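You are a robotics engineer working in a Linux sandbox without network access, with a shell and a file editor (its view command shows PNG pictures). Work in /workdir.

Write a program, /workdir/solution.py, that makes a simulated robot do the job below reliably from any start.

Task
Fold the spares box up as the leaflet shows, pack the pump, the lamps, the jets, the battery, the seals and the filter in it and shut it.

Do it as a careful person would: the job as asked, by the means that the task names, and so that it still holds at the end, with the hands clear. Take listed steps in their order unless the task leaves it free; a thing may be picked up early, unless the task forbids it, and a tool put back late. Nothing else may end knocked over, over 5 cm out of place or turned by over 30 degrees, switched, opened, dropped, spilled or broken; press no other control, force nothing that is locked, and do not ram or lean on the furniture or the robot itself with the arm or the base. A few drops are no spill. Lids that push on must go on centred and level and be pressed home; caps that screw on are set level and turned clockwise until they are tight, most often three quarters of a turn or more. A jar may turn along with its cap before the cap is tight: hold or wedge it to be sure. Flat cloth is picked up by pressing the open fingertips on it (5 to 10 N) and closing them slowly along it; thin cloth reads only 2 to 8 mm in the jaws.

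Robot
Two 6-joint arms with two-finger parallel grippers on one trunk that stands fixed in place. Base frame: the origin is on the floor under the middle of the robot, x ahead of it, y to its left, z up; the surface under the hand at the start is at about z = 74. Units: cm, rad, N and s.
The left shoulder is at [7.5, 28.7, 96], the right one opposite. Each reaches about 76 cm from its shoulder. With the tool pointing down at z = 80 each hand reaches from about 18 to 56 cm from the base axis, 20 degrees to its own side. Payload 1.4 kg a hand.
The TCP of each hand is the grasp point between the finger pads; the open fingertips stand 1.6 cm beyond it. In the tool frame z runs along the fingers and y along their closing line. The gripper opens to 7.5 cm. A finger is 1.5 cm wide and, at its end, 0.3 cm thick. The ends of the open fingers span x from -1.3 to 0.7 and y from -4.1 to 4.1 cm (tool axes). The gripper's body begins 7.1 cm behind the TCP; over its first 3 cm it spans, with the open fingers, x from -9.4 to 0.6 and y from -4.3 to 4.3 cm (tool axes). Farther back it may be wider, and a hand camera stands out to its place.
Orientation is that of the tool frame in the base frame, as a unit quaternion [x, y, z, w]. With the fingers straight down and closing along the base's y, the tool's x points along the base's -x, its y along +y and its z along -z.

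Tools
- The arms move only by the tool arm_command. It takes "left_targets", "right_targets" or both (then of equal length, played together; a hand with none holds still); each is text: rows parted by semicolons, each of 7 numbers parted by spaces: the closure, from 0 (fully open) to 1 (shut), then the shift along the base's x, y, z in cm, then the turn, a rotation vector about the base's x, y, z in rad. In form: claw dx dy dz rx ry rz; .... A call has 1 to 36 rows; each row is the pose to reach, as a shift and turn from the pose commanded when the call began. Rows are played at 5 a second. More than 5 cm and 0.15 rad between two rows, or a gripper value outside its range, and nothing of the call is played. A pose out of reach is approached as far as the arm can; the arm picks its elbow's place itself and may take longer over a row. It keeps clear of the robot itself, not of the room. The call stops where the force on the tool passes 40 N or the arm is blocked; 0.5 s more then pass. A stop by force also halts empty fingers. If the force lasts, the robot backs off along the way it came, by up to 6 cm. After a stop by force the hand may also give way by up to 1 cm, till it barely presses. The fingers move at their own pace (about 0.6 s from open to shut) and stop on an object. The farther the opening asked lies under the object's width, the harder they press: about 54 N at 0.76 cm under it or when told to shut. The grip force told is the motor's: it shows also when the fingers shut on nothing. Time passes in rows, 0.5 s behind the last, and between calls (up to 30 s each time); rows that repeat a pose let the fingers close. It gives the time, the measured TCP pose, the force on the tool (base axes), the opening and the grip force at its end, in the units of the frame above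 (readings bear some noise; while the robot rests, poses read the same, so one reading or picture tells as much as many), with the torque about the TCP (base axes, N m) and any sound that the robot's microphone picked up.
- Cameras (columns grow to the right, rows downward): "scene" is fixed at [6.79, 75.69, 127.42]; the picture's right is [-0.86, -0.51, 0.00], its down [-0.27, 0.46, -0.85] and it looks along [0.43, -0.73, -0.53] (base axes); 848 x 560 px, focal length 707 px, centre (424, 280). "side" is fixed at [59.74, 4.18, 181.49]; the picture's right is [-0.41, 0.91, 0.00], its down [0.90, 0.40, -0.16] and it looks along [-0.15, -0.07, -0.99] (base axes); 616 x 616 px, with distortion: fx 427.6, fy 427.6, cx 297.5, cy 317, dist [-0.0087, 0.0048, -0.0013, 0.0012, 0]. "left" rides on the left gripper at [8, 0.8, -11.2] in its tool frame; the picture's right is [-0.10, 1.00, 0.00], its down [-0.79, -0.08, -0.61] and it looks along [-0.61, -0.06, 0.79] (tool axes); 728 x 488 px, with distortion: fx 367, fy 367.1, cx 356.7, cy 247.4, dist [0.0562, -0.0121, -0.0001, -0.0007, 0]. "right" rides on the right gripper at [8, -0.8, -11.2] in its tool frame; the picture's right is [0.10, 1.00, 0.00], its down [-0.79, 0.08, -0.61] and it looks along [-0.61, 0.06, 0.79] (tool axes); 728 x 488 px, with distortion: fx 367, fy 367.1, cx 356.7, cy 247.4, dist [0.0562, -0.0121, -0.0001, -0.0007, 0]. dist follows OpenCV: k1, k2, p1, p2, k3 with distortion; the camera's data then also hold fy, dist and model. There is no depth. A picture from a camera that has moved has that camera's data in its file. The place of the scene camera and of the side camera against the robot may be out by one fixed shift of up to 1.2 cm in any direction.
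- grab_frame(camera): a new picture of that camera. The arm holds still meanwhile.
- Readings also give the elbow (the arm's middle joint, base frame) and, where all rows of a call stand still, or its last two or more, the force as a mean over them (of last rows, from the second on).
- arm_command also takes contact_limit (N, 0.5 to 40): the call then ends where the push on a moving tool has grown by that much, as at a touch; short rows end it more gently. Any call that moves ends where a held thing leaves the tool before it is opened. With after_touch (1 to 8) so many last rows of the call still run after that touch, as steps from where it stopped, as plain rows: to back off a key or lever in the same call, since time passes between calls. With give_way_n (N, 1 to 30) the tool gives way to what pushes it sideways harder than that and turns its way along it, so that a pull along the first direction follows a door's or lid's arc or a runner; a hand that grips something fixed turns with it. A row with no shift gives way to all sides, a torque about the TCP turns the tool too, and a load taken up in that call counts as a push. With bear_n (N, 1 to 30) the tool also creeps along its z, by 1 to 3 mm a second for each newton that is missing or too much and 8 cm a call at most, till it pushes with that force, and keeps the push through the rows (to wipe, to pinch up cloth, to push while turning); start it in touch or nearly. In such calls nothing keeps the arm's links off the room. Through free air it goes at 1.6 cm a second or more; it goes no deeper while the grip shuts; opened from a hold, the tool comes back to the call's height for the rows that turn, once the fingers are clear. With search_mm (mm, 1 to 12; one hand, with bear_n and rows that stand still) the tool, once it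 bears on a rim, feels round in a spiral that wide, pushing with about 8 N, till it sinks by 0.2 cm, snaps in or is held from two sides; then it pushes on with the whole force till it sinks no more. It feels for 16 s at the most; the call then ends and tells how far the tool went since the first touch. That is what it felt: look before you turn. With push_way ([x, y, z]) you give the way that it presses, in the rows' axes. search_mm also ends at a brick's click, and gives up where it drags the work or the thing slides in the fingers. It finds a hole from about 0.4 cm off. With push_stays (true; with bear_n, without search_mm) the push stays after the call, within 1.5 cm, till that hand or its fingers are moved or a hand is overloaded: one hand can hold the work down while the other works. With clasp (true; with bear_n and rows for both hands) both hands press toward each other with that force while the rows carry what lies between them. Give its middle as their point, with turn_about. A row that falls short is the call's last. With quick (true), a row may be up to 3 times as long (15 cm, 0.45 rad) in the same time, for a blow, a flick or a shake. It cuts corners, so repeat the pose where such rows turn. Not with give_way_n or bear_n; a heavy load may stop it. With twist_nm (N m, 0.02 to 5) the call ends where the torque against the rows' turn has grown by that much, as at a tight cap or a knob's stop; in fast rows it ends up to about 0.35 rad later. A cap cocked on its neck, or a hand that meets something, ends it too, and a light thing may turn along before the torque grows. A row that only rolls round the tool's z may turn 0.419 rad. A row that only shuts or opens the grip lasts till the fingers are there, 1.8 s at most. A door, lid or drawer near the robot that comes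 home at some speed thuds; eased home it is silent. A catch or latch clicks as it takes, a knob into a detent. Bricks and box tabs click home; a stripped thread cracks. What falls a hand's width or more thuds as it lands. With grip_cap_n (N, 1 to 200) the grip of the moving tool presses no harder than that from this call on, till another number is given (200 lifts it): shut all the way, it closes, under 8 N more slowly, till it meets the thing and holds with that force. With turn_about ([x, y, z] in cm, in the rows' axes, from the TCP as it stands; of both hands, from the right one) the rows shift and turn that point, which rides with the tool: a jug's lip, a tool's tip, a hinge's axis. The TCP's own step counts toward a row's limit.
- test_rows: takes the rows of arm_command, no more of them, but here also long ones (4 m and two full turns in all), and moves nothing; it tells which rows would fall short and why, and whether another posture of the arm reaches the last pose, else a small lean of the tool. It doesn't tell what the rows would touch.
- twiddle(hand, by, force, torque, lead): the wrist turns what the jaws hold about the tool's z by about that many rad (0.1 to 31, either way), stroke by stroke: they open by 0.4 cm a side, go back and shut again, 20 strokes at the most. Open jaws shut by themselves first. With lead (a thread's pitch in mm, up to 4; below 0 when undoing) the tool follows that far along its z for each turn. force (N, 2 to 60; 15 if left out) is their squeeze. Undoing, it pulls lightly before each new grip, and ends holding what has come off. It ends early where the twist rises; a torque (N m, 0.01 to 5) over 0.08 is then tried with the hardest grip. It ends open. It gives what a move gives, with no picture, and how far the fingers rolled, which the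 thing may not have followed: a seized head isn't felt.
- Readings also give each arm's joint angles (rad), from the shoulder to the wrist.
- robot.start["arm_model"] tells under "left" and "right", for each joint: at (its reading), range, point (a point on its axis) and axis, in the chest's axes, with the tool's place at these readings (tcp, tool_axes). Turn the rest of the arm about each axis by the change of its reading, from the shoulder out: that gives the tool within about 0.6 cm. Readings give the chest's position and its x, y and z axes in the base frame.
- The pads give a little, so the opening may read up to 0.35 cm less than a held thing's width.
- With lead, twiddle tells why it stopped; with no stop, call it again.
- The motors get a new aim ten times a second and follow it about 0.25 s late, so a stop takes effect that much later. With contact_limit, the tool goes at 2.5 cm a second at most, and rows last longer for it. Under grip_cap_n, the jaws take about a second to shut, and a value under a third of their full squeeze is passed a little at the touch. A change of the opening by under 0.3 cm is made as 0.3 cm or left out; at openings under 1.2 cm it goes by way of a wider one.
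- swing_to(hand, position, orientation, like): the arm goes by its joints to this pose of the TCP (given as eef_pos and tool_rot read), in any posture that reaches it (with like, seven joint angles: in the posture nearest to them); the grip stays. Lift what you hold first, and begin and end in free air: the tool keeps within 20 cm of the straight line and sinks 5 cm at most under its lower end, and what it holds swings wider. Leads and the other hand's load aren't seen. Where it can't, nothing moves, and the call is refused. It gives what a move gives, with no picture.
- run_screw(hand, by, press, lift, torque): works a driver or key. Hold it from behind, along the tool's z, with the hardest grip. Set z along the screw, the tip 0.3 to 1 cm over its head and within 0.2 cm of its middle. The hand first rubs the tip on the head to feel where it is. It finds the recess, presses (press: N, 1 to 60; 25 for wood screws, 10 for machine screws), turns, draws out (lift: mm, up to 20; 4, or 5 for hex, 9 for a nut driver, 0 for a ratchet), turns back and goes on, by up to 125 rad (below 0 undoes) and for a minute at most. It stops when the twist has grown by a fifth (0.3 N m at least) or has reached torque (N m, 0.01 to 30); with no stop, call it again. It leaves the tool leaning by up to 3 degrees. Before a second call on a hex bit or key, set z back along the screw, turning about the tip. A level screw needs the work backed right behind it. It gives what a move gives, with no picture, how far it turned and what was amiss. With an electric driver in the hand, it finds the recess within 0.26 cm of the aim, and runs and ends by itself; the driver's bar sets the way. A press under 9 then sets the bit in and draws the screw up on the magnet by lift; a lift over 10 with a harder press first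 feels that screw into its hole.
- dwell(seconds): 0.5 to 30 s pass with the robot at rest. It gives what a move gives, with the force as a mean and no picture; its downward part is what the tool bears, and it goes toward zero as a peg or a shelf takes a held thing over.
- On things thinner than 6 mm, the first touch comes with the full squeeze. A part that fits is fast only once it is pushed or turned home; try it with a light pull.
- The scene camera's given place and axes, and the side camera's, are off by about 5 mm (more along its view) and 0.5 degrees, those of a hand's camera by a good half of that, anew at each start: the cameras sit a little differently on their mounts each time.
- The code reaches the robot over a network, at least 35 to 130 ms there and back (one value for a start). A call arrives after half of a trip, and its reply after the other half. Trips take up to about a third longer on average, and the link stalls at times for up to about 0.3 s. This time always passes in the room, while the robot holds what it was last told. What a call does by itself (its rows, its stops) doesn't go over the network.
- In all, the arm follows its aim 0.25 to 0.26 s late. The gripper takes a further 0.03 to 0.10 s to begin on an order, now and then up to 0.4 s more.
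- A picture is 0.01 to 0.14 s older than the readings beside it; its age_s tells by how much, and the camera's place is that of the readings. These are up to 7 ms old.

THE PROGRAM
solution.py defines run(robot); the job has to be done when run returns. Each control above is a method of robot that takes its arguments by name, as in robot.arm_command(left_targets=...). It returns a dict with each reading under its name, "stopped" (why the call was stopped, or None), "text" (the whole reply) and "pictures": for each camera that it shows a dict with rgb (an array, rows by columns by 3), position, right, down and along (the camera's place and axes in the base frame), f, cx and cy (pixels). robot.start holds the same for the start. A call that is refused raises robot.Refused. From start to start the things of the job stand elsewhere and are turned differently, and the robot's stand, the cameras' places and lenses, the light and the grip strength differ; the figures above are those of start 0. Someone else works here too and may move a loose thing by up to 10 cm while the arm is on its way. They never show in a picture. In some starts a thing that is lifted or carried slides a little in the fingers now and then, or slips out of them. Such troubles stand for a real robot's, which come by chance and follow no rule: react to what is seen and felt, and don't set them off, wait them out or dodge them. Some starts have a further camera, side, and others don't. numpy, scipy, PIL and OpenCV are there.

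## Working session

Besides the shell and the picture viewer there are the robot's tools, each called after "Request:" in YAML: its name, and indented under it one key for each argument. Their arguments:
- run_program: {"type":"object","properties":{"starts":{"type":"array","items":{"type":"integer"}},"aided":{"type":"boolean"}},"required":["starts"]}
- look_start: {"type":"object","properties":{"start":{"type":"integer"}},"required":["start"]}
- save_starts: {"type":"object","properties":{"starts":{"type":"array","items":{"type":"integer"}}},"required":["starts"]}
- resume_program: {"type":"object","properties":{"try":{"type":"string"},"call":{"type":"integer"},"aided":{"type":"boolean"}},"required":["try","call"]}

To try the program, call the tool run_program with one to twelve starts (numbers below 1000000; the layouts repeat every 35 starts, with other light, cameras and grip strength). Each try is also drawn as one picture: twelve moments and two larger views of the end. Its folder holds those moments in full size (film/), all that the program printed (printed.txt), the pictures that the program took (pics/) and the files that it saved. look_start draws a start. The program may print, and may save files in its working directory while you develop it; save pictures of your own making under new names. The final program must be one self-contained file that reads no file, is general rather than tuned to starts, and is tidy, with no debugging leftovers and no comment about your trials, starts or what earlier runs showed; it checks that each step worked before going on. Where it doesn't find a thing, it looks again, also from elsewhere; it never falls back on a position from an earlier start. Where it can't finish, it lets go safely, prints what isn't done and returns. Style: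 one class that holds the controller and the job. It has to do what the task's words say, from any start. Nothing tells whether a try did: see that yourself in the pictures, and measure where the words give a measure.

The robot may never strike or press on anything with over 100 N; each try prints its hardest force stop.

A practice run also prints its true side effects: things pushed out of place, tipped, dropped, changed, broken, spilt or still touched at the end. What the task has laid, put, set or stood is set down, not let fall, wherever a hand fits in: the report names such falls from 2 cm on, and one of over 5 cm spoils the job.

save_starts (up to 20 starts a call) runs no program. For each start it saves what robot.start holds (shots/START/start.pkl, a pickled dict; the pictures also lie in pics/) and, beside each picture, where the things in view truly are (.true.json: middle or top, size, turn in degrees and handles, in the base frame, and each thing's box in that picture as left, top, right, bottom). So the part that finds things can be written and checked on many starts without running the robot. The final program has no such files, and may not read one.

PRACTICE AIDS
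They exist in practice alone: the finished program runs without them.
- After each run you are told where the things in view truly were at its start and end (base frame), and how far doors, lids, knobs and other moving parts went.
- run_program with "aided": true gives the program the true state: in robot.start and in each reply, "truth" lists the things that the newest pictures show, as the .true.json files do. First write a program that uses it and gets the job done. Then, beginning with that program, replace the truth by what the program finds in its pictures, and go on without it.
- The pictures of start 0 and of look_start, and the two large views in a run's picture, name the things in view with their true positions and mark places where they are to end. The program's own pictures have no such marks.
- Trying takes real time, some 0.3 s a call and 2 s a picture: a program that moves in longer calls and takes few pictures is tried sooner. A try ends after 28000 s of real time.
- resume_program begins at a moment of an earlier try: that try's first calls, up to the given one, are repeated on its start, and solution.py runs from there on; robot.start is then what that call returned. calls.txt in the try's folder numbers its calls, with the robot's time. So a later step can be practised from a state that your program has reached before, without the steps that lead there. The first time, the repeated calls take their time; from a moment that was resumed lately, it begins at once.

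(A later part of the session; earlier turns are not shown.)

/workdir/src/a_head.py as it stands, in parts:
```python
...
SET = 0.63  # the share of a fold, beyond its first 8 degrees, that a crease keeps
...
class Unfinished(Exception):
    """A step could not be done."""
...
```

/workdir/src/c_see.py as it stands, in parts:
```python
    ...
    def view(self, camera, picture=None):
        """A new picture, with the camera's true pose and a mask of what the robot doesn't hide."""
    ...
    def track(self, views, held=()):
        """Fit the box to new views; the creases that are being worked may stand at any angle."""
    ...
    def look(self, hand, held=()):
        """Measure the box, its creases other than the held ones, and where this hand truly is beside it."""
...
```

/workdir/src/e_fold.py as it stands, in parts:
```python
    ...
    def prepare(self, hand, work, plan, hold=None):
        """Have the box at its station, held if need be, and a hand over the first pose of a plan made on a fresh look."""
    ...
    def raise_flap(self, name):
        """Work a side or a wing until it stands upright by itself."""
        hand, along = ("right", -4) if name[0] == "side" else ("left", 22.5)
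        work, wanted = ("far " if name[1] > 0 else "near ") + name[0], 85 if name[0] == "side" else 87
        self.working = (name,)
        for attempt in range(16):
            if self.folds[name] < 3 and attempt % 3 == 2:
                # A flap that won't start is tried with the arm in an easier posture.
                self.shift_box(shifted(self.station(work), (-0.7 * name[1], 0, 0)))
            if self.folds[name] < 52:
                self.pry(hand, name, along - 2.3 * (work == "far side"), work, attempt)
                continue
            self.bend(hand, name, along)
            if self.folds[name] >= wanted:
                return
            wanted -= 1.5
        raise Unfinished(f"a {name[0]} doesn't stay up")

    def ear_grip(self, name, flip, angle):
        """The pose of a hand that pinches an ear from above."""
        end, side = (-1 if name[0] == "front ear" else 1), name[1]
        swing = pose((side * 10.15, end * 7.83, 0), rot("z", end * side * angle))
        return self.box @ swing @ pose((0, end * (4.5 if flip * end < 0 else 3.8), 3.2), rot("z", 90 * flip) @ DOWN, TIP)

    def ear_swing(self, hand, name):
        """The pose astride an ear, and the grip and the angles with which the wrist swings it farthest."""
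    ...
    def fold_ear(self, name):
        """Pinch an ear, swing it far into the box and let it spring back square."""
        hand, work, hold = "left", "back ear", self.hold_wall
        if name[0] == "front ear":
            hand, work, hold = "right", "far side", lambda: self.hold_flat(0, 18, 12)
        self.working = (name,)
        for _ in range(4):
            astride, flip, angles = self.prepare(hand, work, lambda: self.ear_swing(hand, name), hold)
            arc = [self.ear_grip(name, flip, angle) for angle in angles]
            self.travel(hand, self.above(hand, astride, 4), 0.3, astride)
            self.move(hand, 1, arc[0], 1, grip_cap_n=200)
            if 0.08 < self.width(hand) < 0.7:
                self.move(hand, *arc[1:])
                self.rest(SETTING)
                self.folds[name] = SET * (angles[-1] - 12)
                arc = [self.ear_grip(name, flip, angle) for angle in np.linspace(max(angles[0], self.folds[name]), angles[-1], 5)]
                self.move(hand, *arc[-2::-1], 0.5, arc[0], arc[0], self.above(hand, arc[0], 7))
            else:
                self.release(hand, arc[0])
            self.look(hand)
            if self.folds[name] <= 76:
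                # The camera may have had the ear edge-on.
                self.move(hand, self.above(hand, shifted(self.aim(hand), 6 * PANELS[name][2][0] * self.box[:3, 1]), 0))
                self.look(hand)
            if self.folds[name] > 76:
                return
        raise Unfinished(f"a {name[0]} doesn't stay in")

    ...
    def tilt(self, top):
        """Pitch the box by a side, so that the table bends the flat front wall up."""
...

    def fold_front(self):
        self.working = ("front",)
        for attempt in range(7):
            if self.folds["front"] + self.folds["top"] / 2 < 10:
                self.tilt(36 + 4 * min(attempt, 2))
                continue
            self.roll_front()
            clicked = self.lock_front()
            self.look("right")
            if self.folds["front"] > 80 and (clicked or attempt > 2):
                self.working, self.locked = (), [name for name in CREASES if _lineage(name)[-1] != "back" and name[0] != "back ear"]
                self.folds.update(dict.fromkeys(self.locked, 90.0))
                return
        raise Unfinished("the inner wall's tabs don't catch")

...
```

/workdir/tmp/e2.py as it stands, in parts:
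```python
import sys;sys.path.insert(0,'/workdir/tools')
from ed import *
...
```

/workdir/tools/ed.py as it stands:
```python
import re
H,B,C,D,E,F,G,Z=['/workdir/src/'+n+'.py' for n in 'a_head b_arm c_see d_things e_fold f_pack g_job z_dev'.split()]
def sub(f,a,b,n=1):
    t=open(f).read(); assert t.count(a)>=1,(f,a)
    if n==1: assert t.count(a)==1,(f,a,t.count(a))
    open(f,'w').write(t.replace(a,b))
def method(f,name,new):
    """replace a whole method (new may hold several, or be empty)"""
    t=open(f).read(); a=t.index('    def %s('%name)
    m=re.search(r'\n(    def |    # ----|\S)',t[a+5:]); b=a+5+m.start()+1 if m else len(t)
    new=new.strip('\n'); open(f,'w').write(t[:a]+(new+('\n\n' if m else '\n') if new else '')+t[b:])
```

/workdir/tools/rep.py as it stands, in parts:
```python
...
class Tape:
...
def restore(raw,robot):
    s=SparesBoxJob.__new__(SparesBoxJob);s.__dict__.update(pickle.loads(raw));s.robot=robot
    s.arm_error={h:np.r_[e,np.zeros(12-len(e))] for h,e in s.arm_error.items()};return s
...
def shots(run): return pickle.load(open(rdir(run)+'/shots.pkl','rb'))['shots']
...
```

```bash
cd /workdir && nproc && cat > tmp/e4.py <<'E'
import sys;sys.path.insert(0,'/workdir/tools')
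import os
os.environ['OMP_NUM_THREADS']='1';os.environ['OPENBLAS_NUM_THREADS']='1'
from rep import *
from multiprocessing import Pool
def work(run):
    out=[]
    for h in shots(run):
        if h['call'][0]!='look': continue
        kind,hand,*unsure=h['call']
        ears=[u for u in unsure if u[0].endswith('ear')]
        if not ears or ears[0] not in h.get('true',{}): continue
        s=restore(h['state'],Tape(run,h['grab']));s.drift[hand]=np.eye(4)
        views=[s.view(c) for c in (hand,'scene')];pr=s.folds[ears[0]]
        f=s.track(views,h.get('held',()))
        out.append((run,h['n'],hand,ears[0],round(pr),round(f['folds'][ears[0]]),round(h['true'][ears[0]])))
    return out
runs=[d.split('/')[-1].replace('_start','.') for d in sorted(glob.glob('/workdir/runs/12[79]_start*'))]
with Pool(4) as p: R=sum(p.map(work,runs),[])
print(len(R))
for r in R:
    if abs(r[5]-r[6])>8: print(r)
E
time timeout 560 python3 tmp/e4.py
```

```text
2
200
('127.102', 163, 'right', ('front ear', 1), 89, 98, 89)
('127.102', 323, 'left', ('back ear', 1), 89, 100, 89)
('127.72', 178, 'right', ('front ear', 1), -13, 2, -13)
('127.72', 185, 'right', ('front ear', 1), 89, 99, 89)
('127.72', 330, 'left', ('back ear', 1), 89, 98, 89)
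('127.73', 161, 'right', ('front ear', 1), -12, 2, -13)
('127.73', 168, 'right', ('front ear', 1), 89, 97, 87)
('127.73', 324, 'left', ('back ear', 1), 89, 103, 90)
('127.74', 249, 'right', ('front ear', -1), 89, 115, 89)
('127.74', 313, 'left', ('back ear', 1), 89, 98, 89)
('127.76', 256, 'right', ('front ear', -1), 0, 0, -9)
('127.76', 263, 'right', ('front ear', -1), 89, 0, 89)
('127.78', 192, 'right', ('front ear', 1), 89, 97, 83)
('127.79', 330, 'left', ('back ear', 1), 89, 99, 90)
('127.80', 355, 'right', ('front ear', 1), 89, 96, 86)
('127.86', 181, 'right', ('front ear', 1), 89, 96, 86)
('127.86', 344, 'left', ('back ear', 1), 89, 98, 89)
('129.102', 184, 'right', ('front ear', 1), 89, 99, 89)
('129.102', 343, 'left', ('back ear', 1), 89, 101, 89)
('129.73', 302, 'left', ('back ear', 1), 89, 98, 89)
('129.78', 206, 'right', ('front ear', 1), 89, 95, 85)
('129.81', 229, 'right', ('front ear', 1), -12, 3, -13)
('129.81', 237, 'right', ('front ear', 1), 89, 98, 89)
('129.82', 241, 'right', ('front ear', 1), 89, 100, 89)
('129.82', 317, 'left', ('back ear', 1), 89, 99, 89)
('129.83', 385, 'left', ('back ear', -1), 89, 78, 89)
('129.83', 396, 'left', ('back ear', 1), 89, 102, 90)
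('129.85', 187, 'right', ('front ear', 1), 89, 101, 89)
('129.85', 360, 'left', ('back ear', 1), 89, 98, 89)
('129.87', 303, 'left', ('back ear', 1), 89, 100, 89)
('129.88', 142, 'right', ('front ear', 1), -12, 0, -13)
('129.88', 302, 'left', ('back ear', 1), 89, 99, 89)
real	1m10.381s
user	2m17.084s
sys	0m0.725s
```

```bash
cd /workdir && cat > tmp/e5.py <<'E'
import sys;sys.path.insert(0,'/workdir/tools')
from ed import *
sub(E,'''        self.working = (name,)
        for _ in range(4):
            astride, flip, angles = self.prepare(hand, work, lambda: self.ear_swing(hand, name), hold)
            arc = [self.ear_grip(name, flip, angle) for angle in angles]
''','''        self.working, swung = (), False
        for _ in range(5):
            astride, flip, angles = self.prepare(hand, work, lambda: self.ear_swing(hand, name), hold)
            arc = [self.ear_grip(name, flip, angle) for angle in angles]
            self.working = (name,)
''')
sub(E,'''                self.folds[name] = SET * (angles[-1] - 12)
''','''                self.folds[name], swung = SET * (angles[-1] - 12), True
''')
sub(E,'''            if self.folds[name] > 76:
                return
        raise Unfinished(f"a {name[0]} doesn't stay in")''','''            if swung and self.folds[name] > 76:
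                return
        raise Unfinished(f"a {name[0]} doesn't stay in")''')
sub(E,'''    def fold_front(self):
        self.working = ("front",)
        for attempt in range(7):
            if self.folds["front"] + self.folds["top"] / 2 < 10:
                self.tilt(36 + 4 * min(attempt, 2))
                continue
''','''    def check_front_ears(self):
        """Fold a front ear again if it sticks out: it would prop the box up when that is pitched."""
        self.working = ears = (("front ear", 1), ("front ear", -1))
        self.look("right")
        for ear in ears:
            if self.folds[ear] < 60:
                self.fold_ear(ear)

    def fold_front(self):
        for attempt in range(7):
            flat = self.folds["front"] + self.folds["top"] / 2 < 10
            if flat and attempt:
                self.check_front_ears()
            self.working = ("front",)
            if flat:
                self.tilt(36 + 4 * min(attempt, 2))
                continue
''')
E
python3 tmp/e5.py; cat src/a_head.py
```

```text
"""Fold the spares box as its leaflet shows, pack the six cartons in it and shut it.

Lengths are in cm, angles in degrees unless they are joint angles, poses are 4 x 4 matrices.
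The box frame has its origin on the table under the middle of the box's floor, X across the
blank and Y toward the lid. Where the lid lies to the robot's right, the program works in the
mirror image of the room, so "left" always names the hand on the lid's side.
"""
from functools import partial

import cv2
import numpy as np
from scipy.ndimage import gaussian_filter, map_coordinates
from scipy.optimize import least_squares
from scipy.spatial import ConvexHull
from scipy.spatial.transform import Rotation

HANDS = ("left", "right")
OTHER = {"left": "right", "right": "left"}
JOINTS = [0, 1, 3, 4, 5, 6]
STIFFNESS = np.array([8000, 8000, 8000, 1000, 1000, 1000.0])  # N cm / rad
TABLE = 74.0
TABLE_LENGTH = 120.0
CARD = 0.3
OPENING = 7.5
DOWN = np.diag([-1.0, 1.0, -1.0])
TIP = np.array([0.0, 0.0, 1.5])
SET = 0.63  # the share of a fold, beyond its first 8 degrees, that a crease keeps
SETTING = 5.0  # seconds for which a fold is held
LEANS = (0, 12, 24, 35, 43)
FRONT_GRIP = 3.2  # X of the right hand on the front wall, which leaves room for the left hand beside it
# work: how far the middle of the box should stand from the table's front edge, its least and greatest x, its heading
STATIONS = {
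    "far side": (3, 39.0, 40.0, -5),
    "near side": (13, 39.5, 47.0, -5),
    "front": (8, 40.2, 43.0, -5),
    "back ear": (8, 38.0, 41.5, -5),
    "far wing": (6, 39.0, 41.0, -5),
    "near wing": (10.5, 39.5, 45.0, -5),
    "near wing's swing": (10, 43.0, 45.0, 20),
    "lid": (8, 39.0, 42.0, -5),
}
# the shapes in which a box is sought that has moved while one of these creases was worked
GUESSES = {
    "front": [{"front": 10, "top": 0, "inner": 0}, {"front": 88, "top": 88, "inner": 88}],
    "back": [{"back": 0, "lid": 0}, {"back": 45, "lid": 22}, {"back": 88, "lid": 88}],
}
# name: size, the logarithms of its red and blue over its green (None for white), its X and its heading in the box
CARTONS = {
    "pump": ((5.0, 3.6, 2.0), None, -4.9, 0),
    "lamps": ((5.6, 4.0, 1.7), (0.87, -0.36), 1.2, 90),
    "jets": ((5.2, 2.6, 1.8), (-0.35, 0.47), 6.1, 90),
    "battery": ((7.0, 2.2, 2.0), (0.22, 0.63), -5.2, 90),
    "seals": ((4.4, 3.4, 1.7), (-0.62, -0.48), 0.5, 90),
    "filter": ((4.6, 2.4, 2.1), (0.2, -1.2), 5.8, 90),
}


def _symmetric(half):
    return half + [(-x, y) for x, y in reversed(half)]


def _blank():
    """name: (parent, a point of the crease, the crease's axis, the flat outline)"""
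    panels = {
        "floor": (None, (0, 0), (1, 0), _symmetric([(10.15, -8.15), (10.15, 8.15)])),
        "front": ("floor", (0, -8.15), (-1, 0), _symmetric([(10.3, -13.47), (10.3, -8.15)])),
        "top": ("front", (0, -13.47), (-1, 0), _symmetric([(9.9, -14.15), (9.9, -13.47)])),
        "inner": ("top", (0, -14.15), (-1, 0), _symmetric([(9.66, -19.15), (9.88, -14.15)])),
        "back": ("floor", (0, 8.15), (1, 0), _symmetric([(10.15, 8.15), (10.15, 13.46)])),
        "lid": ("back", (0, 13.46), (1, 0), _symmetric([(9.75, 13.46), (9.75, 28.76)])),
        "flap": ("lid", (0, 28.76), (1, 0), _symmetric([(9.24, 28.76), (8.1, 33.2)])),
    }
    ear = [(10.47, 7.83), (15.27, 7.83), (15.27, 11.85), (14.27, 13.72), (10.47, 13.72)]
    wing = [(9.75, 14.1), (10.6, 14.2), (11.5, 14.75), (12.45, 16.0), (13.45, 17.55),
            (14.2, 19.0), (14.2, 26.5), (9.75, 28.2)]
    side = [(10.15, -7.83), (15.45, -7.83), (15.45, 7.83), (10.15, 7.83)]
    for s in (1, -1):
        panels["side", s] = ("floor", (s * 10.15, 0), (0, -s), [(s * x, y) for x, y in side])
        panels["wing", s] = ("lid", (s * 9.75, 0), (0, -s), [(s * x, y) for x, y in wing])
        for name, e in (("front ear", -1), ("back ear", 1)):
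            panels[name, s] = (("side", s), (0, e * 7.83), (e, 0), [(s * x, e * y) for x, y in ear])
    return panels


PANELS = _blank()
CREASES = [name for name in PANELS if name != "floor"]


def _lineage(name):
    return [] if name == "floor" else [name] + _lineage(PANELS[name][0])


CARRIES = np.array([[crease in _lineage(name) for crease in CREASES] for name in PANELS])


class Unfinished(Exception):
    """A step could not be done."""


def unit(v):
    return np.asarray(v, float) / np.linalg.norm(v)


def spin(vector):
    """The rotation matrix of a rotation vector in rad."""
    angle = np.linalg.norm(vector)
    if angle < 1e-12:
        return np.eye(3)
    x, y, z = np.asarray(vector) / angle
    k = np.array([[0, -z, y], [z, 0, -x], [-y, x, 0]])
    return np.eye(3) + np.sin(angle) * k + (1 - np.cos(angle)) * k @ k


def rot(axis, degrees):
    return spin(np.eye(3)["xyz".index(axis)] * np.radians(degrees))


def across(flip, lean):
    """The tool's axes in a crease's frame: the fingers close across the crease and lean along it."""
    return rot("z", 90 * flip) @ rot("y", -lean) @ DOWN


def rotation_of(axes):
    """The nearest rotation to three given axes."""
    return Rotation.from_matrix(np.array(axes, float).T).as_matrix()


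def turn_of(matrix):
    return Rotation.from_matrix(matrix[:3, :3]).as_rotvec()


def pose(position=(0, 0, 0), rotation=np.eye(3), point=(0, 0, 0)):
    """The pose with this rotation that puts its own point at position."""
    result = np.eye(4)
    result[:3, :3] = rotation
    result[:3, 3] = np.asarray(position, float) - rotation @ np.asarray(point, float)
    return result


def about(centre, step):
    """A shift step[:3] and a turn step[3:] about centre."""
    return pose(centre + np.asarray(step[:3]), spin(step[3:]), centre)


def apply(frame, points):
    return np.asarray(points, float) @ frame[:3, :3].T + frame[:3, 3]


def inverse(frame):
    return pose((0, 0, 0), frame[:3, :3].T, frame[:3, 3])


def gap(a, b):
    """The shift and turn that lead from pose b to pose a."""
    return np.r_[a[:3, 3] - b[:3, 3], turn_of(a[:3, :3] @ b[:3, :3].T)]


def shifted(frame, shift):
    return pose(shift) @ frame


def blend(a, b, share):
    step = gap(b, a) * share
    return pose(a[:3, 3] + step[:3], spin(step[3:]) @ a[:3, :3])


def wrap(degrees, period=360.0):
    return (degrees + period / 2) % period - period / 2


def heading(frame):
    return np.degrees(np.arctan2(frame[1, 0], frame[0, 0]))


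def cuboid(xs, ys, zs):
    return np.stack(np.meshgrid(xs, ys, zs, indexing="ij"), -1).reshape(-1, 3).astype(float)


def block(size, step=None):
    """The corners of a carton that stands on its origin, or points on and in it that lie a step apart."""
    return cuboid(*(np.linspace(0, s, 2 + int(s / step) if step else 2) for s in size)) - (size[0] / 2, size[1] / 2, 0)


def table_grid(xs, ys, z):
    return cuboid(xs, ys, (z,)).reshape(len(xs), len(ys), 3)


def gripper_parts(width):
    """Convex lumps of the gripper in the tool frame."""
    parts = [cuboid((-9.5, 0.7), (-4.4, 4.4), (-7.9, -5.6)), cuboid((-7.3, -1.5), (-2.9, 2.9), (-20, -7.9))]
    for s in (1, -1):
        def slab(x, thick, z):
            return cuboid((x, 0.65), (s * width / 2, s * (width / 2 + thick)), (z,))
        parts.append(np.vstack([slab(-0.8, 0.3, 1.6), slab(-3.4, 0.85, -1.0)]))
        parts.append(np.vstack([slab(-3.4, 0.85, -1.0), slab(-6.3, 1.8, -3.5)]))
        parts.append(np.vstack([slab(-6.3, 1.8, -3.5), slab(-9.6, 2.5, -4.8), slab(-9.6, 2.5, -6.0)]))
    return parts + [cuboid((-2, 9.5), (-1.6, 1.6), (-12.7, -9.7))]


def filled(part):
    """Points on and in a convex lump."""
    return np.unique(np.vstack([part[:, None] + share * (part - part[:, None]) for share in (0.25, 0.5)]).reshape(-1, 3), axis=0)


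BODY = np.vstack([filled(part) for part in gripper_parts(OPENING)])
HOUSING = np.vstack([gripper_parts(OPENING)[k] for k in (0, 1, -1)])


def clearance(tool, width, points):
    """About how far the gripper stays from the nearest of these points."""
    local = apply(inverse(tool), points)
    local = local[np.linalg.norm(local, axis=1) < 23]
    planes = [ConvexHull(part).equations for part in gripper_parts(width)]
    return min((local @ plane[:, :3].T + plane[:, 3]).max(1).min(initial=10.0) for plane in planes)


def panel_frames(box, folds):
    """Where each panel's flat outline is carried by the creases."""
    frames = {}
    for name, (parent, point, axis, _) in PANELS.items():
        if parent is None:
            frames[name] = box
        else:
            turn = np.radians(folds[name]) * np.array([*axis, 0.0])
            frames[name] = frames[parent] @ about(np.array([*point, CARD / 2]), np.r_[0, 0, 0, turn])
    return frames


def within(outline, points, margin=0.0):
    """Which points lie in a convex outline that is grown by margin."""
    corners = np.asarray(outline, float)
    along = np.roll(corners, -1, 0) - corners
    normals = np.c_[along[:, 1], -along[:, 0]] / np.linalg.norm(along, axis=1)[:, None]
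    normals *= np.sign(((corners - corners.mean(0)) * normals).sum(1))[:, None]
    return (points[..., :2] @ normals.T - (corners * normals).sum(1) < margin).all(-1)


def project(view, points):
    x, y, z = np.moveaxis(apply(inverse(view["pose"]), points), -1, 0)
    z = np.maximum(z, 0.05)
    x, y = x / z, y / z
    k1, k2, p1, p2, k3 = view["dist"]
    r2 = np.minimum(x * x + y * y, 3.0)
    gain = 1 + r2 * (k1 + r2 * (k2 + r2 * k3))
    x, y = (x * gain + 2 * p1 * x * y + p2 * (r2 + 2 * x * x),
            y * gain + 2 * p2 * x * y + p1 * (r2 + 2 * y * y))
    return np.stack([view["fx"] * x + view["cx"], view["fy"] * y + view["cy"]], -1)


def sample(image, pixels, outside=0.0):
    return map_coordinates(image, [pixels[..., 1], pixels[..., 0]], order=1, cval=outside)


def peak(scores, offsets):
    """The place and height of each row's maximum, between the samples."""
    rows = np.arange(len(scores))
    best = np.clip(scores.argmax(1), 1, scores.shape[1] - 2)
    a, b, c = scores[rows, best - 1], scores[rows, best], scores[rows, best + 1]
    share = np.clip(0.5 * (a - c) / np.minimum(a - 2 * b + c, -1e-6), -1, 1)
    return offsets[best] + share * (offsets[1] - offsets[0]), b


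def _edge_samples():
    """Points along the panels' borders: panel, place, outward normal, the crease that lies there."""
    rows = []
    for index, (name, (_, _, _, outline)) in enumerate(PANELS.items()):
        corners = np.array(outline, float)
        for a, b in zip(corners, np.roll(corners, -1, 0)):
            length = np.linalg.norm(b - a)
            if length < 1.0:
                continue
            normal = unit([b[1] - a[1], a[0] - b[0]])
            normal *= np.sign(normal @ (a - corners.mean(0)))
            crease = -1
            for k, other in enumerate(CREASES):
                parent, point, axis, _ = PANELS[other]
                off = [abs((c[0] - point[0]) * axis[1] - (c[1] - point[1]) * axis[0]) for c in (a, b)]
                if name in (other, parent) and max(off) < 0.05:
                    crease = k
            for share in np.linspace(0.35 / length, 1 - 0.35 / length, max(2, int(length / 0.6))):
                place = a + share * (b - a)
                tab = name == "inner" and normal[1] < -0.9
                if tab and min(abs(abs(place[0]) - 3.95), abs(abs(place[0]) - 7.25)) < 0.4:
                    continue
                place[1] -= 0.28 * (tab and 4 < abs(place[0]) < 7.2)
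                rows.append([index, *place, *normal, crease])
    for x in np.r_[np.arange(4.2, 7.1, 0.4), -np.arange(4.2, 7.1, 0.4)]:
        rows += [[0, x, -7.68, 0, 1, -2], [0, x, -7.22, 0, -1, -2]]
    return np.array(rows)


def _face_samples(outline):
    low, high = np.min(outline, 0), np.max(outline, 0)
    points = cuboid(*(np.linspace(a, b, 2 + int(b - a)) for a, b in zip(low, high)), (CARD / 2,))
    return points[within(outline, points, 0.2)]


EDGES = _edge_samples()
FACES = {name: _face_samples(panel[3]) for name, panel in PANELS.items()}
```

```bash
cd /workdir && cat src/b_arm.py
```

```text
class SparesBoxJob:
    """The controller of both arms, their cameras, and the job."""

    def __init__(self, robot):
        self.robot = robot
        self.reading = robot.start
        self.fixed = [name for name in ("scene", "side") if name in robot.start["pictures"]]
        self.mirror = 1
        self.model_arms()
        self.command = {hand: self.chain[hand]["tool"] for hand in HANDS}
        self.closure = {hand: 1 - self.width(hand) / OPENING for hand in HANDS}
        self.push = {hand: np.zeros(6) for hand in HANDS}
        self.arm_error = {hand: np.zeros(12) for hand in HANDS}
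        self.lens_error = {name: np.eye(4) for name in (*HANDS, *self.fixed)}
        self.drift = {hand: np.eye(4) for hand in HANDS}
        self.box = np.eye(4)
        self.folds = dict.fromkeys(CREASES, 0.0)
        self.working = self.locked = ()
        self.watcher = None
        self.table = None
        self.cartons = {}
        self.clicks = 0

    # ---------------------------------------------------------------- the robot, and its mirror image

    def mirrored(self, frame):
        flip = np.diag([1, self.mirror, 1, 1.0])
        return flip @ frame @ flip

    def limb(self, name):
        """The robot's own name for a hand or a camera."""
        return name if self.mirror > 0 else OTHER.get(name, name)

    def swap_sides(self):
        """Go on in the mirror image of the room, in which the lid lies to the left."""
        self.mirror = -1
        self.model_arms()
        self.command = {hand: self.mirrored(self.command[self.limb(hand)]) for hand in HANDS}
        self.closure = {hand: self.closure[self.limb(hand)] for hand in HANDS}
        self.box = self.mirrored(self.box) @ pose(rotation=rot("z", 180))

    def model_arms(self):
        start, flip = self.robot.start, np.array([1, self.mirror, 1])
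        chest = pose(start["chest position"], rotation_of(start["chest axes"]))
        self.chain, self.mount = {}, {}
        for hand in HANDS:
            model = start["arm_model"][self.limb(hand)]
            axes = np.array(model["axis"])[JOINTS] @ chest[:3, :3].T * flip * self.mirror
            self.chain[hand] = {
                "at": np.array(model["at"])[JOINTS],
                "range": np.array(model["range"])[JOINTS],
                "points": apply(chest, np.array(model["point"])[JOINTS]) * flip,
                "axes": axes / np.linalg.norm(axes, axis=1)[:, None],
                "tool": self.mirrored(chest @ pose(model["tcp"], rotation_of(model["tool_axes"]))),
                "sense": 1 if self.limb(hand) == "right" else -1,
            }
            self.mount[hand] = inverse(self.chain[hand]["tool"]) @ self.camera_pose(start["pictures"][self.limb(hand)])

    def joints(self, hand):
        return np.array(self.reading[self.limb(hand) + "_joint angles"])[JOINTS]

    def width(self, hand):
        return self.reading[self.limb(hand) + "_width"]

    def take(self, reading):
        self.reading = reading
        self.clicks += reading["text"].count("click")

    def rest(self, seconds):
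        self.take(self.robot.dwell(seconds=seconds))

    # ---------------------------------------------------------------- kinematics

    def forward(self, hand, joints):
        """The tool's pose, and a point and the axis of each joint."""
        chain, frame, points, axes = self.chain[hand], np.eye(4), [], []
        for point, axis, angle in zip(chain["points"], chain["axes"], joints - chain["at"]):
            points.append(apply(frame, point))
            axes.append(frame[:3, :3] @ axis)
            frame = frame @ pose(point, spin(axis * angle), point)
        return frame @ chain["tool"], np.array(points), np.array(axes)

    def solve(self, hand, target, joints, error=0.0, limits=None):
        """Joint angles that come nearest to a pose, and by how much they miss it."""
        weights, (low, high) = np.array([1, 1, 1, 20, 20, 20.0]), limits or self.chain[hand]["range"].T
        for _ in range(40):
            tool, points, axes = self.forward(hand, joints + error)
            miss = gap(target, tool) * weights
            if np.linalg.norm(miss) < 2e-3:
                break
            slope = np.vstack([np.cross(axes, tool[:3, 3] - points).T, axes.T]) * weights[:, None]
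            for _ in range(3):
                step = np.linalg.solve(slope.T @ slope + 0.5 * np.eye(6), slope.T @ miss)
                barred = ((joints <= low) & (step < 0)) | ((joints >= high) & (step > 0))
                if not barred.any():
                    break
                slope *= ~barred
            before = joints
            joints = np.clip(joints + step / max(1.0, abs(step).max() / 0.3), low, high)
            if abs(joints - before).max() < 1e-4:
                break
        return joints, np.linalg.norm(miss)

    def joint_error(self, hand, joints):
        """How far the links stand from the motors' readings: a fixed offset and a sag under their weight."""
        error = self.arm_error[hand]
        tool, points, axes = self.forward(hand, joints)
        masses = np.array([points[2], points[3], apply(tool, (-4, 0, -12))])
        result = error[:6].copy()
        for k in (1, 2, 3):
            result[k] += error[5 + k] * np.cross(masses[k - 1:] - points[k], (0, 0, -0.01)).sum(0) @ axes[k]
        return result

    def footing(self, hand):
        """How far a whole arm stands from its given place: a fixed shift, and what the last look has added."""
        return self.drift[hand] @ pose(self.arm_error[hand][9:])

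    def real(self, hand, joints=None):
        """Where the tool truly is at these readings."""
        joints = self.joints(hand) if joints is None else joints
        return self.footing(hand) @ self.forward(hand, joints + self.joint_error(hand, joints))[0]

    def aim(self, hand):
        """Where the tool would truly be if it kept to its command."""
        joints = commanded = self.solve(hand, self.command[hand], self.joints(hand))[0]
        for _ in range(4):
            joints = commanded - self.lean(hand, joints, self.push[hand])
        return self.real(hand, joints)

    def lean(self, hand, joints, force):
        """How far the joints give way under a force that the fingertips exert."""
        tool, points, axes = self.forward(hand, joints)
        return ((np.cross(apply(tool, TIP) - points, force[:3]) + force[3:]) * axes).sum(1) / STIFFNESS

    def bearable(self, hand, joints, force):
        """As much of a force as the arm can exert before it trails its command so far that it counts as blocked."""
        trail = gap(self.forward(hand, joints + self.lean(hand, joints, force))[0], self.forward(hand, joints)[0])
        return force / max(1.0, np.linalg.norm(trail[:3]) / 9.0)

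    def motor_angles(self, hand, target, joints, spare=0.01):
        """Readings that bring the tool truly nearest to target, with spare left to each joint's ends, and their miss."""
        low, high = self.chain[hand]["range"].T
        limits = np.maximum(low + spare, (-9, -9, 0.36 + 3 * spare, -9, -9, -9)), high - spare
        for _ in range(2):
            joints, miss = self.solve(hand, inverse(self.footing(hand)) @ target, joints, self.joint_error(hand, joints), limits)
            if miss > 6:
                break
        return joints, miss

    def posture(self, hand, target, spare=0.01):
        return self.motor_angles(hand, target, np.array([0.3 * self.chain[hand]["sense"], 0.7, 1.4, 0.8, 1.57, 0.0]), spare)

    def reaches(self, hand, target, room=0.6):
        """Whether the arm can take up a pose, clear of the chest and with so much room under the lumps that stand for the gripper."""
        body = apply(target, BODY)
        if ((body[:, 0] < 17.8) & (abs(body[:, 1]) < 42) & (body[:, 2] > 82.5) & (body[:, 2] < 94)).any():
            return False
        return apply(target, HOUSING)[:, 2].min() > TABLE + room and self.posture(hand, target, 0.045)[1] < 0.05

    def bearing(self, hand, point):
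        """The direction in which an arm reaches out to a point."""
        x, y = (np.asarray(point) - self.chain[hand]["points"][0])[:2]
        return np.degrees(np.arctan2(y, x))

    def hover(self, hand, target, rise):
        """The pose so much higher, or None: leaning, turned, drawn in or moved off the chest as far as the arm's reach asks."""
        tip = apply(target, TIP) + (0, 0, rise)
        outward = rot("z", self.bearing(hand, tip))[:, 0]
        leans = (0, 4, 8, 12, 17, 23, 30, 40, -8, -16)
        options = [(turn, lean, -back * outward) for turn in (0, 8, -8) for lean in leans for back in (0, 0.2 * rise)]
        options += [(0, lean, (ahead, 0, 0)) for ahead in (1, 2, 3, 4.5) if ahead < 0.65 * rise for lean in (0, -8, 8)]
        for turn, lean, shift in options:
            rotation = spin(np.radians(lean) * np.cross(outward, (0, 0, 1))) @ rot("z", turn) @ target[:3, :3]
            if self.reaches(hand, pose(tip + shift, rotation, TIP)):
                return pose(tip + shift, rotation, TIP)
        return None

    def above(self, hand, target, rise):
        result = self.hover(hand, target, rise)
        if result is None:
            raise Unfinished(f"the {hand} hand can't get above {np.round(target[:3, 3])}")
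        return result

    # ---------------------------------------------------------------- motion

    def rows(self, hand, path, step, elbow_pace=np.inf):
        """Commands and closures along a path of true poses.

        A number in the path sets the closure. A pose may be paired with a force that the fingertips
        are to exert there: the soft joints are then aimed that much beyond it. In one row the elbow
        turns by no more than elbow_pace times its bend: a nearly straight arm sways when it is hurried."""
        here, closure, push = self.aim(hand), self.closure[hand], self.push[hand]
        joints = self.solve(hand, self.command[hand], self.joints(hand))[0]
        joints = joints - self.lean(hand, joints, push)
        rows, command = [], self.command[hand]
        for entry in path:
            if np.isscalar(entry):
                closure = entry
                continue
            target, force = (entry[0], np.r_[entry[1], 0, 0, 0][:6]) if isinstance(entry, tuple) else (entry, np.zeros(6))
            change = np.linalg.norm((force - push) / (1, 1, 1, 24, 24, 24))
            way = self.way(hand, here, joints, target, step, change)
            elbow = np.maximum([angles[2] for angles in (joints, *way)], 0.4)
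            for k, joints in enumerate(way, 1):
                exerted = self.bearable(hand, joints, push + k / len(way) * (force - push))
                last, command = command, self.forward(hand, joints + self.lean(hand, joints, exerted))[0]
                lengths = np.linalg.norm(gap(command, last).reshape(2, 3), axis=1) / (4.9, 0.148)
                count = 1 + int(max(*lengths, abs(np.log(elbow[k] / elbow[k - 1])) / elbow_pace))
                rows += [(blend(last, command, part / count), closure, exerted) for part in range(1, count + 1)]
            here, push = target, force
        if not rows or np.isscalar(path[-1]):
            rows += [(command, closure, push)] * 2
        return rows

    def way(self, hand, here, joints, target, step, change):
        """Joint angles row by row: along the straight line where the arm can follow it, else by the joints."""
        def shares(shift, turn):
            count = int(np.ceil(max(1, (shift + 0.25 * change) / step, turn / min(0.125, 0.06 * step) + change / 4)))
            return np.arange(1, count + 1) / count

        straight = [joints]
        for share in shares(*np.linalg.norm(gap(target, here).reshape(2, 3), axis=1)):
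            step_angles, miss = self.motor_angles(hand, blend(here, target, share), straight[-1])
            straight.append(step_angles)
            if miss > 1.0:
                break
        else:
            return straight[1:]
        goal, miss = self.posture(hand, target)
        if miss > 4.0:
            raise Unfinished(f"the {hand} hand can't reach {np.round(target[:3, 3])}")
        poses = [self.forward(hand, joints + share * (goal - joints))[0] for share in np.linspace(0, 1, 11)]
        pace = 10 * np.max([np.linalg.norm(gap(a, b).reshape(2, 3), axis=1) for a, b in zip(poses, poses[1:])], 0)
        return [joints + share * (goal - joints) for share in shares(*pace)]

    def play(self, rows, **options):
        """Play rows of one hand or both; tells whether they were stopped."""
        length = max(map(len, rows.values()))
        rows = {hand: part + part[-1:] * (length - len(part)) for hand, part in rows.items()}
        for first in range(0, length, 36):
            texts = {}
            for hand, part in rows.items():
                start = self.mirrored(self.command[hand])
                texts[self.limb(hand) + "_targets"] = ";".join(
                    " ".join(f"{value:.4f}" for value in (np.clip(closure, 0, 1), *gap(self.mirrored(target), start)))
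                    for target, closure, _ in part[first:first + 36])
            self.take(self.robot.arm_command(**texts, **options))
            self.watcher = None
            for hand, part in rows.items():
                self.command[hand], self.closure[hand], self.push[hand] = part[first:first + 36][-1]
            for hand in HANDS:
                if self.reading["stopped"] or self.limb(hand) + " hand out of reach" in self.reading["text"]:
                    self.command[hand], self.push[hand] = self.forward(hand, self.joints(hand))[0], np.zeros(6)
            if self.reading["stopped"]:
                return True
        return False

    def take_stock(self, hand):
        """In free air the tool comes to rest at its command, unless a stop has changed that unnoticed."""
        def astray():
            return np.linalg.norm(gap(self.command[hand], self.forward(hand, self.joints(hand))[0]) * (1, 1, 1, 15, 15, 15))

        if astray() > 0.6:
            self.rest(1)
        if astray() > 0.9:
            self.command[hand] = self.forward(hand, self.joints(hand))[0]

    def move(self, hand, *path, step=3.5, **options):
        return self.play({hand: self.rows(hand, path, step, 0.11)}, **options)

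    def move_both(self, paths, step=3.5, **options):
        return self.play({hand: self.rows(hand, path, step) for hand, path in paths.items()}, **options)

    def obstacles(self, but=None):
        """Points on the box and on the cartons."""
        points = [apply(frame, FACES[name]) for name, frame in panel_frames(self.box, self.folds).items()]
        return np.vstack(points + [apply(carton["pose"], block(carton["size"], 0.8))
                                   for name, carton in self.cartons.items() if name != but])

    def travel(self, hand, target, closure, *then, lowest=8.0):
        """Go to target over the top of everything on the way; fingers that are to open let go first."""
        if self.closure[hand] == 1 > closure:
            self.release(hand, self.aim(hand))
        here = self.aim(hand)
        if np.linalg.norm(gap(here, target) * (1, 1, 0, 6, 6, 6)) < 3:
            return self.move(hand, closure, target, *then)
        start, end, points = apply(here, TIP), apply(target, TIP), self.obstacles()
        way = (end - start)[:2]
        share = np.clip((points - start)[:, :2] @ way / (way @ way + 1e-6), 0, 1)
        near = np.linalg.norm((points - start)[:, :2] - share[:, None] * way, axis=1) < 13
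        level = max(TABLE + lowest, points[near, 2].max(initial=0) + 3.0)
        out, over = ([self.above(hand, place, level - tip[2])] * 2 if tip[2] < level - 0.5 else []
                     for place, tip in ((here, start), (target, end)))
        unload = [here] if self.push[hand].any() else []
        return self.move(hand, *unload, *out, closure, *over, target, *then)

    def home(self, hand):
        return pose((30, 30 if hand == "left" else -30, TABLE + 26), DOWN)

    def park(self, hand):
        if np.linalg.norm(gap(self.aim(hand), self.home(hand))[:3]) > 3:
            self.travel(hand, self.home(hand), 0, lowest=12)
            self.take_stock(hand)

    def settle(self, hand, target, tolerance=0.15, axes=(1, 1, 1)):
        """Make up for the joints' friction until the fingertips are at target."""
        for _ in range(3):
            miss = (apply(target, TIP) - apply(self.real(hand), TIP)) * axes
            if np.linalg.norm(miss) < tolerance or np.linalg.norm(miss) > 1.5:
                break
            self.move(hand, shifted(self.aim(hand), miss))

    def lower(self, hand, target, height):
        """Come to rest right over target, then go straight down to it."""
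        over = self.above(hand, target, height)
        self.settle(hand, over, axes=(1, 1, 0))
        return self.move(hand, shifted(target, gap(self.aim(hand), over)[:3] * (1, 1, 0)), step=1.2)
```

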